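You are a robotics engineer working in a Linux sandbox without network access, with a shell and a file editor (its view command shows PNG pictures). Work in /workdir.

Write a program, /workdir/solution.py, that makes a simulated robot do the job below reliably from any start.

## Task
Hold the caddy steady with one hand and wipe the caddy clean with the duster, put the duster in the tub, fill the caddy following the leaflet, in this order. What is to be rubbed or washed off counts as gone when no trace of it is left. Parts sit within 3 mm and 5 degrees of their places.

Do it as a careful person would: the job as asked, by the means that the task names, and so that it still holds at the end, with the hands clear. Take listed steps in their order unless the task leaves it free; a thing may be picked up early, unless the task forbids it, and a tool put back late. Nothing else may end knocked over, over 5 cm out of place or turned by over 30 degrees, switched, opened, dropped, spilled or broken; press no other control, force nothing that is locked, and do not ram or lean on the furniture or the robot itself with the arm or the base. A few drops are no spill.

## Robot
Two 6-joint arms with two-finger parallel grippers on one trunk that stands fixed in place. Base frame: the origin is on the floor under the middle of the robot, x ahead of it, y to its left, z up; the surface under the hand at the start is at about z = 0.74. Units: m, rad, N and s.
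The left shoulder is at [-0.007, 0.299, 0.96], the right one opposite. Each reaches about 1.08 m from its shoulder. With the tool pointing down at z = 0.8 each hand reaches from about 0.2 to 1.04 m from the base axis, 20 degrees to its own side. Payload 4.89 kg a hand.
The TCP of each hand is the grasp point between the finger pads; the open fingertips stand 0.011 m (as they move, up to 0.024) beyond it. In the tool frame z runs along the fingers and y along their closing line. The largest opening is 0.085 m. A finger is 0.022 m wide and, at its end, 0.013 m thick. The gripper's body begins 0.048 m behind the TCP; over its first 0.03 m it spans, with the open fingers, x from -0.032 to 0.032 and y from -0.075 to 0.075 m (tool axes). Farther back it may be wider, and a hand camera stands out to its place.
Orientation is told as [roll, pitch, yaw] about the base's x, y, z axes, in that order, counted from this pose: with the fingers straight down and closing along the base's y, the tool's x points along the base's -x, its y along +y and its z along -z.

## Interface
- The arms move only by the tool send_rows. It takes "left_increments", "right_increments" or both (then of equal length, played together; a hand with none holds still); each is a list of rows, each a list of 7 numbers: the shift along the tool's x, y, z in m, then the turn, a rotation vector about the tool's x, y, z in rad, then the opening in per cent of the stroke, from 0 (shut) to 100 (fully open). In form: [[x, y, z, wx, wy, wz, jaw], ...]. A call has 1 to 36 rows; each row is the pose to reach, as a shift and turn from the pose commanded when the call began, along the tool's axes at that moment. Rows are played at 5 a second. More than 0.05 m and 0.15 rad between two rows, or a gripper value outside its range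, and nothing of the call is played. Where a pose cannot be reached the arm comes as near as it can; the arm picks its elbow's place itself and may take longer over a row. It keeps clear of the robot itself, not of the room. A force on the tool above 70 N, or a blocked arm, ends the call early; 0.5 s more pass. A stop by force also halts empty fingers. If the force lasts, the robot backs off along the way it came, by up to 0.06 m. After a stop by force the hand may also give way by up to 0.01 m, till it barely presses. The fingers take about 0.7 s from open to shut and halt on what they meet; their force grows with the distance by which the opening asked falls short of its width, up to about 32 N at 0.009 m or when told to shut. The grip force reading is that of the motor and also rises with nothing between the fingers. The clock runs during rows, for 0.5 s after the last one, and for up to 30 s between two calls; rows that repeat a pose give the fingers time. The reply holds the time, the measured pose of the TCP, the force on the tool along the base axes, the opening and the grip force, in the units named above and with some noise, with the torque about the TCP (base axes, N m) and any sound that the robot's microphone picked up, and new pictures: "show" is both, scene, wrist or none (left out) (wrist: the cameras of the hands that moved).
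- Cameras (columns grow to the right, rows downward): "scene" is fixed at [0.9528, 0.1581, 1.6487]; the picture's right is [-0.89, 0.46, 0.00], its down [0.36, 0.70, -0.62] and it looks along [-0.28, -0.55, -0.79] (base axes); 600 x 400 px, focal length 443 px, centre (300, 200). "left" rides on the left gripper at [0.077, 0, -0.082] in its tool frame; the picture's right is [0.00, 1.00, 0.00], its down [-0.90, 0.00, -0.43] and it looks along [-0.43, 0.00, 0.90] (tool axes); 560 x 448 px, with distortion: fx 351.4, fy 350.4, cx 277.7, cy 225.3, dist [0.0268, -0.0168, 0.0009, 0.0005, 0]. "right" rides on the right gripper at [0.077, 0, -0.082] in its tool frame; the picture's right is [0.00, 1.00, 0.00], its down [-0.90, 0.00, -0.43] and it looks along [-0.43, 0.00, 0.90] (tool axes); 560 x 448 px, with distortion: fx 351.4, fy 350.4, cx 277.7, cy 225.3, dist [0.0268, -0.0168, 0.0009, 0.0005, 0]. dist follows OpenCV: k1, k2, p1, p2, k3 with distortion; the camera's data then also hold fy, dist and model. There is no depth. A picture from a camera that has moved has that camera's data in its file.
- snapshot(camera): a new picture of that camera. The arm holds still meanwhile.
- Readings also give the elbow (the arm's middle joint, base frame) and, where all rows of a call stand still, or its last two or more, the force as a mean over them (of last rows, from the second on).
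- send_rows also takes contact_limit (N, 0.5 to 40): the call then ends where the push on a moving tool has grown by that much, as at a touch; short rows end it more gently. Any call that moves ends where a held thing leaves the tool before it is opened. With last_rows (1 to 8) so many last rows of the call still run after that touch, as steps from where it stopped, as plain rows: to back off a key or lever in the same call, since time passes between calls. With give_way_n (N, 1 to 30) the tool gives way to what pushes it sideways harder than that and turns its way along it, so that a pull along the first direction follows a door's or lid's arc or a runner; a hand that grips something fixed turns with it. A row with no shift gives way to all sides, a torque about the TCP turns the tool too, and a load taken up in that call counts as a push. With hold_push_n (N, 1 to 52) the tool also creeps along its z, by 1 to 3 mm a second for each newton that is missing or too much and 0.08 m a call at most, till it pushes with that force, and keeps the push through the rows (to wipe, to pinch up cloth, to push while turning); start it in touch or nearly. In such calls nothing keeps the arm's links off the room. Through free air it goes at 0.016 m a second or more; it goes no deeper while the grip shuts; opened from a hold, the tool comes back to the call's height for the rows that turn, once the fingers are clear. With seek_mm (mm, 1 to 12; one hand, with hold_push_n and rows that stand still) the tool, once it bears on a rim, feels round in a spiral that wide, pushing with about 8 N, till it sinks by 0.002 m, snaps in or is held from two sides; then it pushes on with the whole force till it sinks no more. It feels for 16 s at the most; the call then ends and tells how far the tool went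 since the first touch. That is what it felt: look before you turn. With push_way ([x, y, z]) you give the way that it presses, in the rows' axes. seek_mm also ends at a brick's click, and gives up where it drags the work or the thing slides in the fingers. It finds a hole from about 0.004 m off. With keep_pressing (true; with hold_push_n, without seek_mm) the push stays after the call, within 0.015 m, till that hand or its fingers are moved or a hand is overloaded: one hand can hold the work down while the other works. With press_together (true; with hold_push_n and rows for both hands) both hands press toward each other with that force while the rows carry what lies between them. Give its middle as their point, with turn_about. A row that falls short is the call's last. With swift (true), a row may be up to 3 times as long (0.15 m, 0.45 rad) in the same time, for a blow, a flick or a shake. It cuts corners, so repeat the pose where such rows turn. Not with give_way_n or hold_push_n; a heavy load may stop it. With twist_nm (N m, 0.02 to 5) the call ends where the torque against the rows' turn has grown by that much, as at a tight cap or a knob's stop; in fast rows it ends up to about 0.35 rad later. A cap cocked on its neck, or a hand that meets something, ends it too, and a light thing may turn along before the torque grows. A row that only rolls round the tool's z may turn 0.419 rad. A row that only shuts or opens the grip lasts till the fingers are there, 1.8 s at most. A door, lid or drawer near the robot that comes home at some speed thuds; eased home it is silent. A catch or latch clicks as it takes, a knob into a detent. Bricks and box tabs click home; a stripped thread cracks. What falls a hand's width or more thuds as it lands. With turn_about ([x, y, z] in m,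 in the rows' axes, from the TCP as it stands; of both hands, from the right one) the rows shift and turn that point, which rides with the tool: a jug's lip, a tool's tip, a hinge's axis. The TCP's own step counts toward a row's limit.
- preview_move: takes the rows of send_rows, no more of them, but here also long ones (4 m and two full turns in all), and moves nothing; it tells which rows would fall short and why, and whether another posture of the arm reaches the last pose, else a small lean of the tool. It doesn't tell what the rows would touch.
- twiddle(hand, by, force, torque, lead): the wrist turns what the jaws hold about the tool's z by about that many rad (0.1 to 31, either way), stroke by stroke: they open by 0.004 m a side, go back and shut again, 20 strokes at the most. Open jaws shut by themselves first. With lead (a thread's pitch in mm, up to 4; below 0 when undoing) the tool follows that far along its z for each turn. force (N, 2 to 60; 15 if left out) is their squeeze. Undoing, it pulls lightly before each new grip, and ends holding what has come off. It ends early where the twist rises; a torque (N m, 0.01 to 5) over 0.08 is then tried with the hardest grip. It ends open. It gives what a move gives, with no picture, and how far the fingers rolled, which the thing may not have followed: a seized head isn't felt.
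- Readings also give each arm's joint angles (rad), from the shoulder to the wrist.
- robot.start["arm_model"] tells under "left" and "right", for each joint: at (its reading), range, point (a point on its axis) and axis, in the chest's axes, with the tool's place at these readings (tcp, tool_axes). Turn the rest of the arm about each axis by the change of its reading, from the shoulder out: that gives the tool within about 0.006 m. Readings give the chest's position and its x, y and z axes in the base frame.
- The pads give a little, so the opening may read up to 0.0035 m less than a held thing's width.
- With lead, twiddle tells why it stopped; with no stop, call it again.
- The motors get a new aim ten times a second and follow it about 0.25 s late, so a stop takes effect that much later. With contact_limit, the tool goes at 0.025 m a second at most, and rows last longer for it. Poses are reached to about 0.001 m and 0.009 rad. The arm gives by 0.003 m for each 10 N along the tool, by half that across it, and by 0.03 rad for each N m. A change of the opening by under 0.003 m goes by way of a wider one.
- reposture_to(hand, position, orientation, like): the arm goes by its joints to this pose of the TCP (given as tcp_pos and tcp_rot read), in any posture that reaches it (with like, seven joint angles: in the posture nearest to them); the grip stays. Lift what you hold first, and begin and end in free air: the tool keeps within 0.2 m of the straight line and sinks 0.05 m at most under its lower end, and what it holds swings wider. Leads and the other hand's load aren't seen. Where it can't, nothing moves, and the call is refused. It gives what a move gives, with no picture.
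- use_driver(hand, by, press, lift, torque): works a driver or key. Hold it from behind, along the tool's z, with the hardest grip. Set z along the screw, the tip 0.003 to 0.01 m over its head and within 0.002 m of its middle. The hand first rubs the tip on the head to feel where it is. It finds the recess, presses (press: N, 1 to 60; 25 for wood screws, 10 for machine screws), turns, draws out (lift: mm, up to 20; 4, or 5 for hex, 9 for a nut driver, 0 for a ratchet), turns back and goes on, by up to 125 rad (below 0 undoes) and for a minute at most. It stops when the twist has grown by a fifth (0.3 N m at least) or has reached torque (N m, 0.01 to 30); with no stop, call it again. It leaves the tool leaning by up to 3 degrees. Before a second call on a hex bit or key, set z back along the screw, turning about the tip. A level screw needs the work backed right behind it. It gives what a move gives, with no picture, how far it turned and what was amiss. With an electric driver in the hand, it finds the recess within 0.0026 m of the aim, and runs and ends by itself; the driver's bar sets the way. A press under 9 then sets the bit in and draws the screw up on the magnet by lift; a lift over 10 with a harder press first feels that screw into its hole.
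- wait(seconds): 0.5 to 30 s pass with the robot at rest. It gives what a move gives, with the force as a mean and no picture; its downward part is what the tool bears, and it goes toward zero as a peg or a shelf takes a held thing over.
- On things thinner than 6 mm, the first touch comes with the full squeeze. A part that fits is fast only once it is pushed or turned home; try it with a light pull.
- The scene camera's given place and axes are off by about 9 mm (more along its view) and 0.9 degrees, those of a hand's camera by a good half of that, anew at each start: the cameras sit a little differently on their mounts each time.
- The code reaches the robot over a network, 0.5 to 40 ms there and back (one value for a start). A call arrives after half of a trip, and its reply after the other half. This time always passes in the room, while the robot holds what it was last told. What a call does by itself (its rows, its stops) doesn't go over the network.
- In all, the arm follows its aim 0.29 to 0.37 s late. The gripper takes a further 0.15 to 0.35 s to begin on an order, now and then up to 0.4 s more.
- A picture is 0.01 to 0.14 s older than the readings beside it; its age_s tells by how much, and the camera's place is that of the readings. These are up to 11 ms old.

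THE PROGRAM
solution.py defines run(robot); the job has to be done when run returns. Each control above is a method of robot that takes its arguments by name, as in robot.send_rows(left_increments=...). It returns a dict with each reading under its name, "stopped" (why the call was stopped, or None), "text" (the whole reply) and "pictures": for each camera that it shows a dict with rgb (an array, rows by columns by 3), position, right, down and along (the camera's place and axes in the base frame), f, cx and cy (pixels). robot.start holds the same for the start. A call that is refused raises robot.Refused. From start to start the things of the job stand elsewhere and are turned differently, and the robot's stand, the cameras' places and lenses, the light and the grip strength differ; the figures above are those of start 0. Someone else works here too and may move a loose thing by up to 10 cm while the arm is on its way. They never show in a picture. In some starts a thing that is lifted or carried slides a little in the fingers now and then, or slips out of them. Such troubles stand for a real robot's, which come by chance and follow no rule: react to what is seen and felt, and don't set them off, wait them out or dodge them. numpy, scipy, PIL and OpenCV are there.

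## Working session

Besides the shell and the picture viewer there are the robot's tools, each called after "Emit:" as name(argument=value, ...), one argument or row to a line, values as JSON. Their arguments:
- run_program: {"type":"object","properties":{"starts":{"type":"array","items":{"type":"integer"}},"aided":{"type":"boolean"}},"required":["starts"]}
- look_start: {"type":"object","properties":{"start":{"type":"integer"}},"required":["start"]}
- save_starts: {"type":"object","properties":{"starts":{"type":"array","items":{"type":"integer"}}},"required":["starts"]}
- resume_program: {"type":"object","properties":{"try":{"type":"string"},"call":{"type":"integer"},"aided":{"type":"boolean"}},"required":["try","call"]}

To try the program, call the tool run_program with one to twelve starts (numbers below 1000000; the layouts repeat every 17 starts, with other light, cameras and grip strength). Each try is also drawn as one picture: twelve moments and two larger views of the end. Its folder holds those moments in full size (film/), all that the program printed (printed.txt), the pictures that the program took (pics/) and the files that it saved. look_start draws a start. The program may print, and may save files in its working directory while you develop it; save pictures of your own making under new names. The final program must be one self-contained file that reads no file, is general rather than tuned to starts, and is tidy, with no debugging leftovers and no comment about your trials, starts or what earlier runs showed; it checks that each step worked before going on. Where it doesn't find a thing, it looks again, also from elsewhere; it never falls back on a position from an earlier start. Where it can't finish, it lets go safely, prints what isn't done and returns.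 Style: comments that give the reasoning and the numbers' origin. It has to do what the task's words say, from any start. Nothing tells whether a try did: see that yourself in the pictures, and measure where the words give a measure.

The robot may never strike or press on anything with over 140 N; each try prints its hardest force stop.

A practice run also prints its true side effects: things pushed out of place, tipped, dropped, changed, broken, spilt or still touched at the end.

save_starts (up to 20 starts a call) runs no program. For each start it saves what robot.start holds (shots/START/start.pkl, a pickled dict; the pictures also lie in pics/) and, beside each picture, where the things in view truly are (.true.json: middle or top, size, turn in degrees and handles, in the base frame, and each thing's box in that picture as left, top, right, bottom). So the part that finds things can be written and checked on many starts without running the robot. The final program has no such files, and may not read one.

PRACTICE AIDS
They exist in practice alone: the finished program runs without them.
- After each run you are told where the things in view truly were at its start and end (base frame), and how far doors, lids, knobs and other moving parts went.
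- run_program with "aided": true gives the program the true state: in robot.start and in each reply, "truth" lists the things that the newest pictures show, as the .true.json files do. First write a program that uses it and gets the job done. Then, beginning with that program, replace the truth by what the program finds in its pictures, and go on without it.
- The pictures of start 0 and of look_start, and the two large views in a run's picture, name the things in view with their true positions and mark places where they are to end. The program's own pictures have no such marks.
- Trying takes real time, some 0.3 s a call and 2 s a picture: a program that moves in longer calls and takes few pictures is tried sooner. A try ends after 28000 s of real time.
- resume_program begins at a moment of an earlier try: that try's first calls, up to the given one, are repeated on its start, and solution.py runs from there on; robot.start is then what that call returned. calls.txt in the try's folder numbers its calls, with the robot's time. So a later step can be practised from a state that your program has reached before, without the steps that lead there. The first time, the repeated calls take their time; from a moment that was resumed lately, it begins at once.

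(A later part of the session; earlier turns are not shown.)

View /workdir/my/a.png

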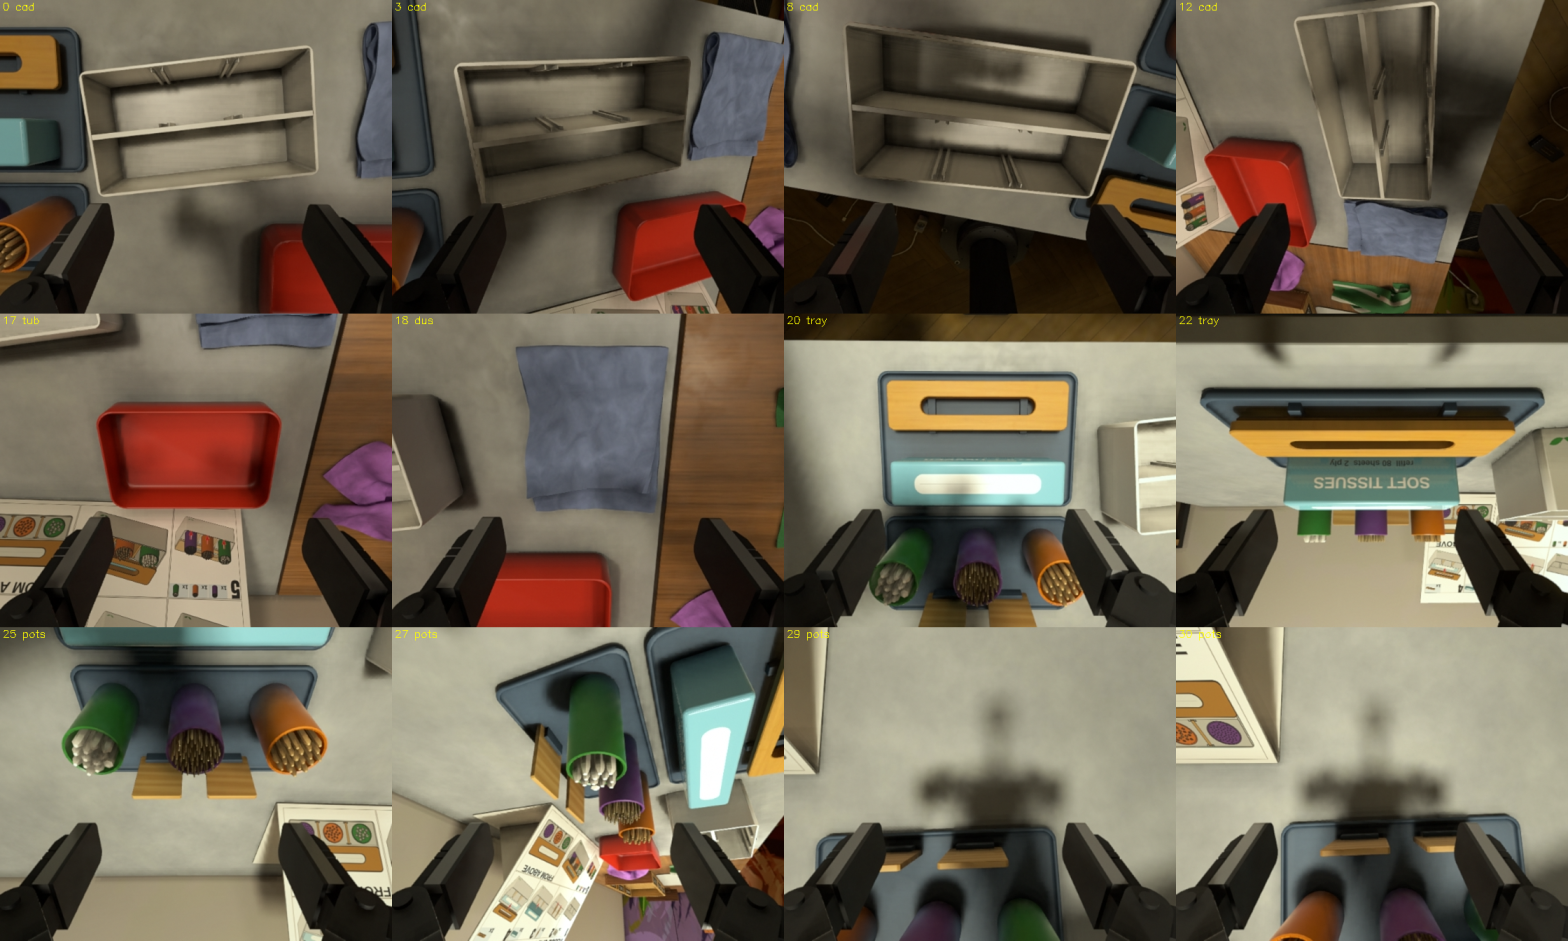

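```bash
cd /workdir && cat tab.py; python3 tab.py | cut -c1-260; python3 - <<'E'
import pickle,numpy as np
for s in (0,4,7):
    d=pickle.load(open(f'shots/{s}/start.pkl','rb'))
    print(s,d['chest position'],d['chest axes'])
    if s==4:
      for h in('left','right'):
        for k,v in d['arm_model'][h].items(): print(h,k,v)
      print([k for k in d])
      print(d['text'])
E
```

```text
import json,pickle,numpy as np
for s in range(17):
    d=pickle.load(open(f'shots/{s}/start.pkl','rb'))
    T={}
    for c in ['scene','left','right']:
        for t in json.load(open(f'shots/{s}/pics/000_{c}.true.json'))['things']:
            k=(t['name'],tuple(t.get('centre',t.get('top'))))
            T[k]=t
    print('==',s,'L',d['left_tcp_pos'],d['left_tcp_rot'],'R',d['right_tcp_pos'],d['right_tcp_rot'],'chest',d['chest position'],'cam',d['pictures']['scene']['position'],d['pictures']['scene']['f'])
    print('   ', '; '.join(f"{k[0]} {k[1]} {t.get('yaw')}" for k,t in T.items()))
    if s<3: print([ (k[0],t.get('size')) for k,t in T.items()])
== 0 L [0.5604, -0.0092, 1.0298] [0.0, 0.0, 0.0] R [0.4443, -0.5065, 1.0317] [0.0, 0.0, 0.002] chest [-0.0001, 0.0, 0.96] cam [0.9528 0.1581 1.6487] 443.0
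    caddy (0.708, -0.338, 0.781) -131.0; duster (0.883, -0.141, 0.747) None; duster tub (0.96, -0.336, 0.744) -134.0; pocket divider (0.685, -0.674, 0.783) -136.0; pocket divider (0.623, -0.733, 0.783) -136.0; tissue pack (0.525, -0.574, 0.778) -135.0; slotted
[('caddy', [0.224, 0.125, 0.082]), ('duster', None), ('duster tub', [0.214, 0.134]), ('pocket divider', [0.057, 0.005, 0.076]), ('pocket divider', [0.057, 0.005, 0.076]), ('tissue pack', [0.196, 0.051, 0.066]), ('slotted lid', [0.224, 0.06, 0.015]), ('sugar po
== 1 L [0.5833, 0.3877, 1.0494] [0.0, 0.0, 0.0] R [0.5531, -0.0906, 1.0821] [0.002, 0.0, 0.0] chest [0.0002, 0.0001, 0.96] cam [ 0.5633 -0.5305  1.4984] 453.4
    caddy (0.752, 0.224, 0.781) -88.0; duster (0.724, 0.524, 0.747) None; duster tub (0.923, 0.45, 0.744) -89.0; pocket divider (0.963, 0.008, 0.783) -90.0; pocket divider (0.963, -0.078, 0.783) -90.0; tissue pack (0.776, -0.035, 0.778) -89.0; slotted lid (0.6
[('caddy', [0.224, 0.125, 0.082]), ('duster', None), ('duster tub', [0.214, 0.134]), ('pocket divider', [0.057, 0.005, 0.076]), ('pocket divider', [0.057, 0.005, 0.076]), ('tissue pack', [0.196, 0.051, 0.066]), ('slotted lid', [0.224, 0.06, 0.015]), ('sugar po
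== 2 L [0.5375, 0.4386, 1.0174] [0.0, 0.0, 0.0] R [0.5543, -0.0821, 1.0939] [0.002, 0.0, 0.0] chest [0.0001, 0.0001, 0.9602] cam [ 0.6145 -0.4484  1.5868] 428.1
    caddy (0.741, 0.253, 0.781) -103.0; duster (0.724, 0.524, 0.747) None; duster tub (0.922, 0.483, 0.744) -94.0; pocket divider (0.953, 0.008, 0.783) -90.0; pocket divider (0.953, -0.078, 0.783) -90.0; tissue pack (0.777, -0.035, 0.778) -90.0; slotted lid (0
[('caddy', [0.224, 0.125, 0.082]), ('duster', None), ('duster tub', [0.214, 0.134]), ('pocket divider', [0.057, 0.005, 0.076]), ('pocket divider', [0.057, 0.005, 0.076]), ('tissue pack', [0.196, 0.051, 0.066]), ('slotted lid', [0.224, 0.06, 0.015]), ('sugar po
== 3 L [0.6181, 0.5014, 1.0384] [0.0, 0.0, 0.0] R [0.5591, -0.0383, 1.0851] [0.002, 0.0, 0.0] chest [0.0001, -0.0, 0.96] cam [ 0.5407 -0.5541  1.4528] 465.0
    caddy (0.748, 0.259, 0.781) -92.0; duster (0.724, 0.524, 0.747) None; duster tub (0.91, 0.463, 0.744) -89.0; pocket divider (0.962, 0.016, 0.783) -92.0; pocket divider (0.958, -0.07, 0.783) -92.0; tissue pack (0.777, -0.035, 0.778) -90.0; slotted lid (0.68
== 4 L [0.5075, 0.4595, 1.0292] [0.0, 0.0, 0.0] R [0.4328, -0.5161, 1.0319] [0.0, 0.0, 0.0] chest [0.0, -0.0001, 0.96] cam [0.5907 0.9025 1.5456] 459.6
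    caddy (0.758, 0.244, 0.781) -84.0; duster (0.724, 0.524, 0.747) None; duster tub (0.959, 0.438, 0.744) -90.0; pocket divider (0.953, 0.008, 0.783) -90.0; pocket divider (0.953, -0.078, 0.783) -90.0; tissue pack (0.777, -0.035, 0.778) -90.0; slotted lid (0.
== 5 L [0.5913, 0.5309, 1.1099] [0.0, 0.0, 0.0] R [0.4505, -0.491, 1.0238] [0.0, 0.0, 0.0] chest [0.0, -0.0001, 0.96] cam [ 0.1685 -0.5932  2.0888] 549.5
    caddy (0.726, 0.27, 0.781) -102.0; duster (0.724, 0.524, 0.747) None; duster tub (0.906, 0.471, 0.744) -90.0; pocket divider (0.953, 0.008, 0.783) -90.0; pocket divider (0.953, -0.078, 0.783) -90.0; tissue pack (0.777, -0.035, 0.778) -90.0; slotted lid (0.
== 6 L [0.5462, 0.5548, 1.09] [0.0, 0.0, 0.0] R [0.555, -0.0776, 1.0581] [0.002, 0.0, 0.0] chest [0.0001, 0.0002, 0.9599] cam [0.3027 1.2517 2.2097] 549.5
    caddy (0.741, 0.289, 0.781) -81.0; duster (0.724, 0.524, 0.747) None; duster tub (0.92, 0.448, 0.744) -91.0; pocket divider (0.953, 0.008, 0.783) -90.0; pocket divider (0.953, -0.078, 0.783) -90.0; tissue pack (0.777, -0.035, 0.778) -90.0; slotted lid (0.6
== 7 L [0.5471, 0.4698, 1.0507] [0.0, 0.0, 0.0] R [0.551, -0.1016, 1.0524] [0.0, 0.0, 0.0] chest [0.0, 0.0001, 0.96] cam [ 0.521  -0.6625  1.8707] 549.5
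    caddy (0.728, 0.244, 0.781) -73.0; duster (0.724, 0.524, 0.747) None; duster tub (0.915, 0.483, 0.744) -91.0; pocket divider (0.953, 0.008, 0.783) -90.0; pocket divider (0.953, -0.078, 0.783) -90.0; tissue pack (0.777, -0.035, 0.778) -90.0; slotted lid (0.
== 8 L [0.5579, 0.43, 1.0014] [0.0, 0.0, 0.0] R [0.4391, -0.5038, 1.061] [0.0, 0.0, 0.0] chest [-0.0001, 0.0, 0.9599] cam [0.6141 0.7946 1.6802] 444.7
    caddy (0.745, 0.276, 0.781) -83.0; duster (0.724, 0.524, 0.747) None; duster tub (0.911, 0.448, 0.744) -88.0; pocket divider (0.953, 0.008, 0.783) -90.0; pocket divider (0.953, -0.078, 0.783) -90.0; tissue pack (0.777, -0.035, 0.778) -90.0; slotted lid (0.
== 9 L [0.5603, -0.0152, 1.0405] [0.0, 0.0, 0.0] R [0.3683, -0.4736, 1.0472] [0.0, 0.0, 0.0] chest [0.0001, 0.0002, 0.96] cam [0.9504 0.4309 1.9314] 549.5
    caddy (0.704, -0.332, 0.781) -137.0; duster (0.883, -0.141, 0.747) None; duster tub (0.975, -0.316, 0.744) -131.0; pocket divider (0.68, -0.668, 0.783) -135.0; pocket divider (0.619, -0.729, 0.783) -135.0; tissue pack (0.525, -0.574, 0.778) -135.0; slotted
== 10 L [0.4443, 0.4036, 1.0613] [0.0, 0.0, 0.0] R [0.4315, -0.5127, 1.0823] [0.0, 0.0, 0.0] chest [0.0002, 0.0001, 0.96] cam [ 0.3704 -0.7296  2.0841] 549.5
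    caddy (0.756, 0.244, 0.781) -92.0; duster (0.724, 0.524, 0.747) None; duster tub (0.914, 0.464, 0.744) -93.0; pocket divider (0.961, 0.007, 0.783) -90.0; pocket divider (0.962, -0.079, 0.783) -90.0; tissue pack (0.777, -0.035, 0.778) -90.0; slotted lid (0.
== 11 L [0.5178, 0.4503, 1.0355] [0.0, 0.0, 0.0] R [0.5948, -0.1022, 1.0641] [0.0, 0.0, 0.0] chest [-0.0001, 0.0, 0.9599] cam [0.5766 0.8803 1.5624] 456.0
    caddy (0.732, 0.267, 0.781) -107.0; duster (0.724, 0.524, 0.747) None; duster tub (0.92, 0.455, 0.744) -90.0; pocket divider (0.953, 0.008, 0.783) -90.0; pocket divider (0.953, -0.078, 0.783) -90.0; tissue pack (0.777, -0.035, 0.778) -90.0; slotted lid (0.
== 12 L [0.5185, 0.4695, 1.0068] [0.0, 0.0, 0.0] R [0.5525, -0.0953, 1.1055] [0.0, 0.0, 0.0] chest [-0.0001, -0.0, 0.9599] cam [0.484  1.0091 1.3764] 511.2
    caddy (0.737, 0.249, 0.781) -70.0; duster (0.724, 0.524, 0.747) None; duster tub (0.923, 0.452, 0.744) -90.0; pocket divider (0.953, 0.008, 0.783) -90.0; pocket divider (0.953, -0.078, 0.783) -90.0; tissue pack (0.777, -0.035, 0.778) -90.0; slotted lid (0.
== 13 L [0.447, 0.4584, 1.0534] [0.0, 0.0, 0.0] R [0.4444, -0.4965, 1.0032] [0.0, 0.0, 0.0] chest [0.0001, -0.0003, 0.9601] cam [ 0.5188 -0.6091  1.7685] 548.2
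    caddy (0.726, 0.26, 0.781) -102.0; duster (0.724, 0.524, 0.747) None; duster tub (0.903, 0.461, 0.744) -91.0; pocket divider (0.953, 0.008, 0.783) -90.0; pocket divider (0.953, -0.078, 0.783) -90.0; tissue pack (0.777, -0.035, 0.778) -90.0; slotted lid (0.
== 14 L [0.5372, 0.4014, 1.0167] [0.0, 0.0, 0.0] R [0.4348, -0.5096, 1.024] [0.0, 0.0, 0.0] chest [0.0, 0.0001, 0.9601] cam [ 0.1322 -0.8689  1.9077] 540.4
    caddy (0.735, 0.232, 0.781) -97.0; duster (0.724, 0.524, 0.747) None; duster tub (0.917, 0.484, 0.744) -87.0; pocket divider (0.953, 0.008, 0.783) -90.0; pocket divider (0.953, -0.078, 0.783) -90.0; tissue pack (0.777, -0.035, 0.778) -90.0; slotted lid (0.
== 15 L [0.6286, 0.465, 1.0759] [0.0, 0.0, 0.0] R [0.4371, -0.5011, 1.0544] [0.0, 0.0, 0.0] chest [0.0, -0.0001, 0.9599] cam [ 0.1816 -0.474   1.7109] 549.5
    caddy (0.726, 0.259, 0.781) -102.0; duster (0.724, 0.524, 0.747) None; duster tub (0.908, 0.443, 0.744) -87.0; pocket divider (0.963, 0.016, 0.783) -90.0; pocket divider (0.963, -0.07, 0.783) -90.0; tissue pack (0.779, -0.043, 0.778) -88.0; slotted lid (0.
== 16 L [0.5544, -0.0812, 1.0051] [0.0, 0.0, 0.0] R [0.3593, -0.8986, 1.0495] [0.0, 0.0, 0.0] chest [-0.0001, -0.0001, 0.9599] cam [0.9092 0.1153 1.7188] 344.7
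    caddy (0.687, -0.334, 0.781) -144.0; duster (0.883, -0.141, 0.747) None; duster tub (0.978, -0.329, 0.744) -134.0; pocket divider (0.691, -0.679, 0.783) -134.0; pocket divider (0.631, -0.741, 0.783) -134.0; tissue pack (0.527, -0.579, 0.778) -132.0; slotte
0 [-0.0001, 0.0, 0.96] [[1.0, 0.0004, 0.0], [-0.0004, 1.0, 0.0], [0.0, 0.0, 1.0]]
4 [0.0, -0.0001, 0.96] [[1.0, 0.0, 0.0], [0.0, 1.0, 0.0], [0.0, 0.0, 1.0]]
left at [-0.3906, -0.11065, 0.0, 1.96908, 1.85825, 1.5708, -0.3906]
left range [[-2.96706, 2.96706], [-1.65806, 1.95477], [0.0, 0.0], [0.03491, 2.86234], [-1.15192, 4.76475], [-2.96706, 2.96706], [-3.05433, 3.05433]]
left point [[0.06, 0.42, 0.0], [0.1125, 0.2924, 0.0], [0.1125, 0.2924, 0.0], [0.0192, 0.3956, 0.4224], [0.3668, 0.5388, 0.3113], [0.4152, 0.4213, 0.3113], [0.5077, 0.4594, 0.2112]]
left axis [[0.0, 0.0, -1.0], [-0.3807, 0.9247, 0.0], [0.0, 0.0, 0.0], [-0.3807, 0.9247, 0.0], [0.3807, -0.9247, 0.0], [0.9247, 0.3807, -0.0001], [0.0, 0.0001, 1.0]]
left slides [False, False, False, False, False, False, False]
left tcp [0.5077, 0.4594, 0.0692]
left tool_axes [[-1.0, 0.0, 0.0], [0.0, 1.0, -0.0001], [0.0, -0.0001, -1.0]]
right at [-0.6072, -0.28554, 0.0, 2.09823, 1.8127, 1.5708, -0.6072]
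right range [[-2.96706, 2.96706], [-1.65806, 1.95477], [0.0, 0.0], [0.03491, 2.86234], [-1.15192, 4.76475], [-2.96706, 2.96706], [-3.05433, 3.05433]]
right point [[0.06, -0.42, 0.0], [0.1387, -0.3067, 0.0], [0.1387, -0.3067, 0.0], [-0.0343, -0.346, 0.4078], [0.2783, -0.5631, 0.3139], [0.3507, -0.4588, 0.3139], [0.4328, -0.5159, 0.2139]]
right axis [[0.0, 0.0, 1.0], [0.5706, 0.8212, 0.0], [0.0, 0.0, 0.0], [0.5706, 0.8212, 0.0], [-0.5706, -0.8212, 0.0], [-0.8212, 0.5706, 0.0], [0.0, 0.0, -1.0]]
right slides [False, False, False, False, False, False, False]
right tcp [0.4328, -0.5159, 0.0718]
right tool_axes [[-1.0, 0.0, 0.0], [0.0, 1.0, 0.0], [0.0, 0.0, -1.0]]
['stopped', 'text', 't', 'left_tcp_pos', 'left_tcp_rot', 'left_wrist_force', 'left_wrist_torque', 'left_width', 'left_gripper_force', 'left_joint angles', 'left_elbow', 'right_tcp_pos', 'right_tcp_rot', 'right_wrist_force', 'right_wrist_torque', 'right_width', 'right_gripper_force', 'right_joint angles', 'right_elbow', 'chest position', 'chest axes', 'pictures', 'arm_model']
t: 0.0
left_tcp_pos: [0.5075, 0.4595, 1.0292]
left_tcp_rot: [0.0, 0.0, 0.0]
left_wrist_force: [0.3, 0.2, -0.4]
left_wrist_torque: [0.0, 0.02, -0.01]
left_width: 0.0853
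left_gripper_force: 0.1
left_joint angles: [-0.391, -0.11, 0.0, 1.969, 1.859, 1.571, -0.391]
left_elbow: [0.0199, 0.3941, 1.3822]
right_tcp_pos: [0.4328, -0.5161, 1.0319]
right_tcp_rot: [0.0, 0.0, 0.0]
right_wrist_force: [0.2, 0.4, 0.1]
right_wrist_torque: [0.02, -0.01, 0.01]
right_width: 0.0849
right_gripper_force: 0.0
right_joint angles: [-0.607, -0.286, 0.0, 2.098, 1.813, 1.571, -0.607]
right_elbow: [-0.0359, -0.3471, 1.3674]
chest position: [0.0, -0.0001, 0.96]
chest axes: [[1.0, 0.0, 0.0], [0.0, 1.0, 0.0], [0.0, 0.0, 1.0]]
7 [0.0, 0.0001, 0.96] [[1.0, 0.0, 0.0], [0.0, 1.0, 0.0], [0.0, 0.0, 1.0]]
```

```bash
cd /workdir && python3 tab.py | grep -v '^\[' | grep -v '^==' | sed 's/.*pocket divider/div/' | cut -c1-330; python3 - <<'E'
import pickle
D=pickle.load(open('runs/004_start4/D.pkl','rb'))
print(D[0].keys(), D[0]['pic'].keys()); print(D[0]['read'])
E
cat runs/006_start4/calls.txt | head -20; ls runs/*
```

```text
div (0.623, -0.733, 0.783) -136.0; tissue pack (0.525, -0.574, 0.778) -135.0; slotted lid (0.461, -0.51, 0.76) -135.0; sugar pot (0.538, -0.709, 0.797) -136.0; stirrer pot (0.665, -0.588, 0.797) -136.0; toothpick pot (0.601, -0.649, 0.797) -136.0; tissue tray (0.492, -0.541, 0.746) -135.0; pot tray (0.621, -0.669, 0.75) -136.0
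div (0.963, -0.078, 0.783) -90.0; tissue pack (0.776, -0.035, 0.778) -89.0; slotted lid (0.685, -0.036, 0.76) -89.0; sugar pot (0.888, -0.124, 0.797) -90.0; stirrer pot (0.886, 0.052, 0.797) -90.0; toothpick pot (0.887, -0.036, 0.797) -90.0; tissue tray (0.729, -0.036, 0.746) -89.0
div (0.953, -0.078, 0.783) -90.0; tissue pack (0.777, -0.035, 0.778) -90.0; slotted lid (0.686, -0.035, 0.76) -90.0; sugar pot (0.877, -0.123, 0.797) -90.0; stirrer pot (0.877, 0.053, 0.797) -90.0; toothpick pot (0.877, -0.035, 0.797) -90.0; tissue tray (0.73, -0.035, 0.746) -90.0
div (0.958, -0.07, 0.783) -92.0; tissue pack (0.777, -0.035, 0.778) -90.0; slotted lid (0.686, -0.035, 0.76) -90.0; sugar pot (0.881, -0.112, 0.797) -92.0; stirrer pot (0.888, 0.064, 0.797) -92.0; toothpick pot (0.884, -0.024, 0.797) -92.0; tissue tray (0.73, -0.035, 0.746) -90.0; tub (0.91, 0.463, 0.767) -89.0; tea towel (0.754
div (0.953, -0.078, 0.783) -90.0; tissue pack (0.777, -0.035, 0.778) -90.0; slotted lid (0.686, -0.035, 0.76) -90.0; sugar pot (0.877, -0.123, 0.797) -90.0; stirrer pot (0.877, 0.053, 0.797) -90.0; toothpick pot (0.877, -0.035, 0.797) -90.0
div (0.953, -0.078, 0.783) -90.0; tissue pack (0.777, -0.035, 0.778) -90.0; slotted lid (0.686, -0.035, 0.76) -90.0; sugar pot (0.877, -0.123, 0.797) -90.0; stirrer pot (0.877, 0.053, 0.797) -90.0; toothpick pot (0.877, -0.035, 0.797) -90.0
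div (0.953, -0.078, 0.783) -90.0; tissue pack (0.777, -0.035, 0.778) -90.0; slotted lid (0.686, -0.035, 0.76) -90.0; sugar pot (0.877, -0.123, 0.797) -90.0; stirrer pot (0.877, 0.053, 0.797) -90.0; toothpick pot (0.877, -0.035, 0.797) -90.0; tissue tray (0.73, -0.035, 0.746) -90.0
div (0.953, -0.078, 0.783) -90.0; tissue pack (0.777, -0.035, 0.778) -90.0; slotted lid (0.686, -0.035, 0.76) -90.0; sugar pot (0.877, -0.123, 0.797) -90.0; stirrer pot (0.877, 0.053, 0.797) -90.0; toothpick pot (0.877, -0.035, 0.797) -90.0; tissue tray (0.73, -0.035, 0.746) -90.0
div (0.953, -0.078, 0.783) -90.0; tissue pack (0.777, -0.035, 0.778) -90.0; slotted lid (0.686, -0.035, 0.76) -90.0; sugar pot (0.877, -0.123, 0.797) -90.0; stirrer pot (0.877, 0.053, 0.797) -90.0; toothpick pot (0.877, -0.035, 0.797) -90.0; tub (0.911, 0.448, 0.767) -88.0
div (0.619, -0.729, 0.783) -135.0; tissue pack (0.525, -0.574, 0.778) -135.0; slotted lid (0.461, -0.51, 0.76) -135.0; sugar pot (0.533, -0.707, 0.797) -135.0; stirrer pot (0.658, -0.582, 0.797) -135.0; toothpick pot (0.596, -0.645, 0.797) -135.0; tissue tray (0.492, -0.541, 0.746) -135.0; pot tray (0.615, -0.664, 0.75) -135.0
div (0.962, -0.079, 0.783) -90.0; tissue pack (0.777, -0.035, 0.778) -90.0; slotted lid (0.686, -0.035, 0.76) -90.0; sugar pot (0.886, -0.125, 0.797) -90.0; stirrer pot (0.885, 0.051, 0.797) -90.0; toothpick pot (0.886, -0.037, 0.797) -90.0
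div (0.953, -0.078, 0.783) -90.0; tissue pack (0.777, -0.035, 0.778) -90.0; slotted lid (0.686, -0.035, 0.76) -90.0; sugar pot (0.877, -0.123, 0.797) -90.0; stirrer pot (0.877, 0.053, 0.797) -90.0; toothpick pot (0.877, -0.035, 0.797) -90.0; tissue tray (0.73, -0.035, 0.746) -90.0
div (0.953, -0.078, 0.783) -90.0; tissue pack (0.777, -0.035, 0.778) -90.0; slotted lid (0.686, -0.035, 0.76) -90.0; sugar pot (0.877, -0.123, 0.797) -90.0; stirrer pot (0.877, 0.053, 0.797) -90.0; toothpick pot (0.877, -0.035, 0.797) -90.0; tissue tray (0.73, -0.035, 0.746) -90.0
div (0.953, -0.078, 0.783) -90.0; tissue pack (0.777, -0.035, 0.778) -90.0; slotted lid (0.686, -0.035, 0.76) -90.0; sugar pot (0.877, -0.123, 0.797) -90.0; stirrer pot (0.877, 0.053, 0.797) -90.0; toothpick pot (0.877, -0.035, 0.797) -90.0
div (0.953, -0.078, 0.783) -90.0; tissue pack (0.777, -0.035, 0.778) -90.0; slotted lid (0.686, -0.035, 0.76) -90.0; sugar pot (0.877, -0.123, 0.797) -90.0; stirrer pot (0.877, 0.053, 0.797) -90.0; toothpick pot (0.877, -0.035, 0.797) -90.0
div (0.963, -0.07, 0.783) -90.0; tissue pack (0.779, -0.043, 0.778) -88.0; slotted lid (0.688, -0.047, 0.76) -88.0; sugar pot (0.887, -0.114, 0.797) -90.0; stirrer pot (0.887, 0.062, 0.797) -90.0; toothpick pot (0.887, -0.026, 0.797) -90.0; tub (0.908, 0.443, 0.767) -87.0
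div (0.631, -0.741, 0.783) -134.0; tissue pack (0.527, -0.579, 0.778) -132.0; slotted lid (0.46, -0.518, 0.76) -132.0; sugar pot (0.545, -0.72, 0.797) -134.0; stirrer pot (0.668, -0.594, 0.797) -134.0; toothpick pot (0.606, -0.657, 0.797) -134.0
dict_keys(['tag', 'h', 'pic', 'read']) dict_keys(['position', 'right', 'down', 'along', 'f', 'cx', 'cy', 'fy', 'dist', 'model', 'age_s', 'rgb'])
{'stopped': None, 'text': 't: 3.8\nleft_tcp_pos: [0.8044, 0.2452, 0.9709]\nleft_tcp_rot: [-0.003, 0.321, -0.001]\nleft_wrist_force: [0.1, -0.2, -0.3]\nleft_mean force: [-0.05, 0.0, -0.25]\nleft_wrist_torque: [-0.01, -0.02, 0.01]\nleft_width: 0.0853\nleft_gripper_force: 0.0\nleft_joint angles: [0.049, 0.935, 0.0, 0.585, 1.199, 1.553, 0.045]\nleft_elbow: [0.4028, 0.3967, 1.214]\nright_tcp_pos: [0.4329, -0.516, 1.0319]\nright_tcp_rot: [0.0, 0.0, 0.0]\nright_wrist_force: [-0.7, -0.2, -0.3]\nright_mean force: [0.01, 0.0, 0.32]\nright_wrist_torque: [-0.01, -0.01, 0.03]\nright_width: 0.0849\nright_gripper_force: 0.0\nright_joint angles: [-0.607, -0.284, 0.0, 2.098, 1.813, 1.571, -0.607]\nright_elbow: [-0.0359, -0.3471, 1.3674]\nchest position: [0.0, -0.0001, 0.96]\nchest axes: [[1.0, 0.0, 0.0], [0.0, 1.0, 0.0], [0.0, 0.0, 1.0]]', 't': 3.8, 'left_tcp_pos': [0.8044, 0.2452, 0.9709], 'left_tcp_rot': [-0.003, 0.321, -0.001], 'left_wrist_force': [0.1, -0.2, -0.3], 'left_mean force': [-0.05, 0.0, -0.25], 'left_wrist_torque': [-0.01, -0.02, 0.01], 'left_width': 0.0853, 'left_gripper_force': 0.0, 'left_joint angles': [0.049, 0.935, 0.0, 0.585, 1.199, 1.553, 0.045], 'left_elbow': [0.4028, 0.3967, 1.214], 'right_tcp_pos': [0.4329, -0.516, 1.0319], 'right_tcp_rot': [0.0, 0.0, 0.0], 'right_wrist_force': [-0.7, -0.2, -0.3], 'right_mean force': [0.01, 0.0, 0.32], 'right_wrist_torque': [-0.01, -0.01, 0.03], 'right_width':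 0.0849, 'right_gripper_force': 0.0, 'right_joint angles': [-0.607, -0.284, 0.0, 2.098, 1.813, 1.571, -0.607], 'right_elbow': [-0.0359, -0.3471, 1.3674], 'chest position': [0.0, -0.0001, 0.96], 'chest axes': [[1.0, 0.0, 0.0], [0.0, 1.0, 0.0], [0.0, 0.0, 1.0]]}
1 3.1 s send_rows
2 4.2 s send_rows
3 6.9 s send_rows
4 8.3 s send_rows
5 12.5 s send_rows
6 12.5 s snapshot
7 14.7 s send_rows
8 16.0 s send_rows
9 20.6 s send_rows
10 21.8 s send_rows
11 23.4 s send_rows
12 24.6 s send_rows
13 25.8 s send_rows
14 27.4 s send_rows
15 30.0 s send_rows
16 31.8 s send_rows
17 33.9 s send_rows
18 35.1 s send_rows
19 37.1 s send_rows
20 38.3 s send_rows
runs/002_start1:
pics

runs/003_start1:
calls.txt
film
film.png
pics
printed.txt
solution.py

runs/004_start4:
D.pkl
calls.txt
film
film.png
pics
printed.txt
solution.py

runs/005_start4:
calls.txt
film
film.png
pics
printed.txt
solution.py

runs/006_start4:
D.pkl
calls.txt
film
film.png
pics
printed.txt
solution.py
```

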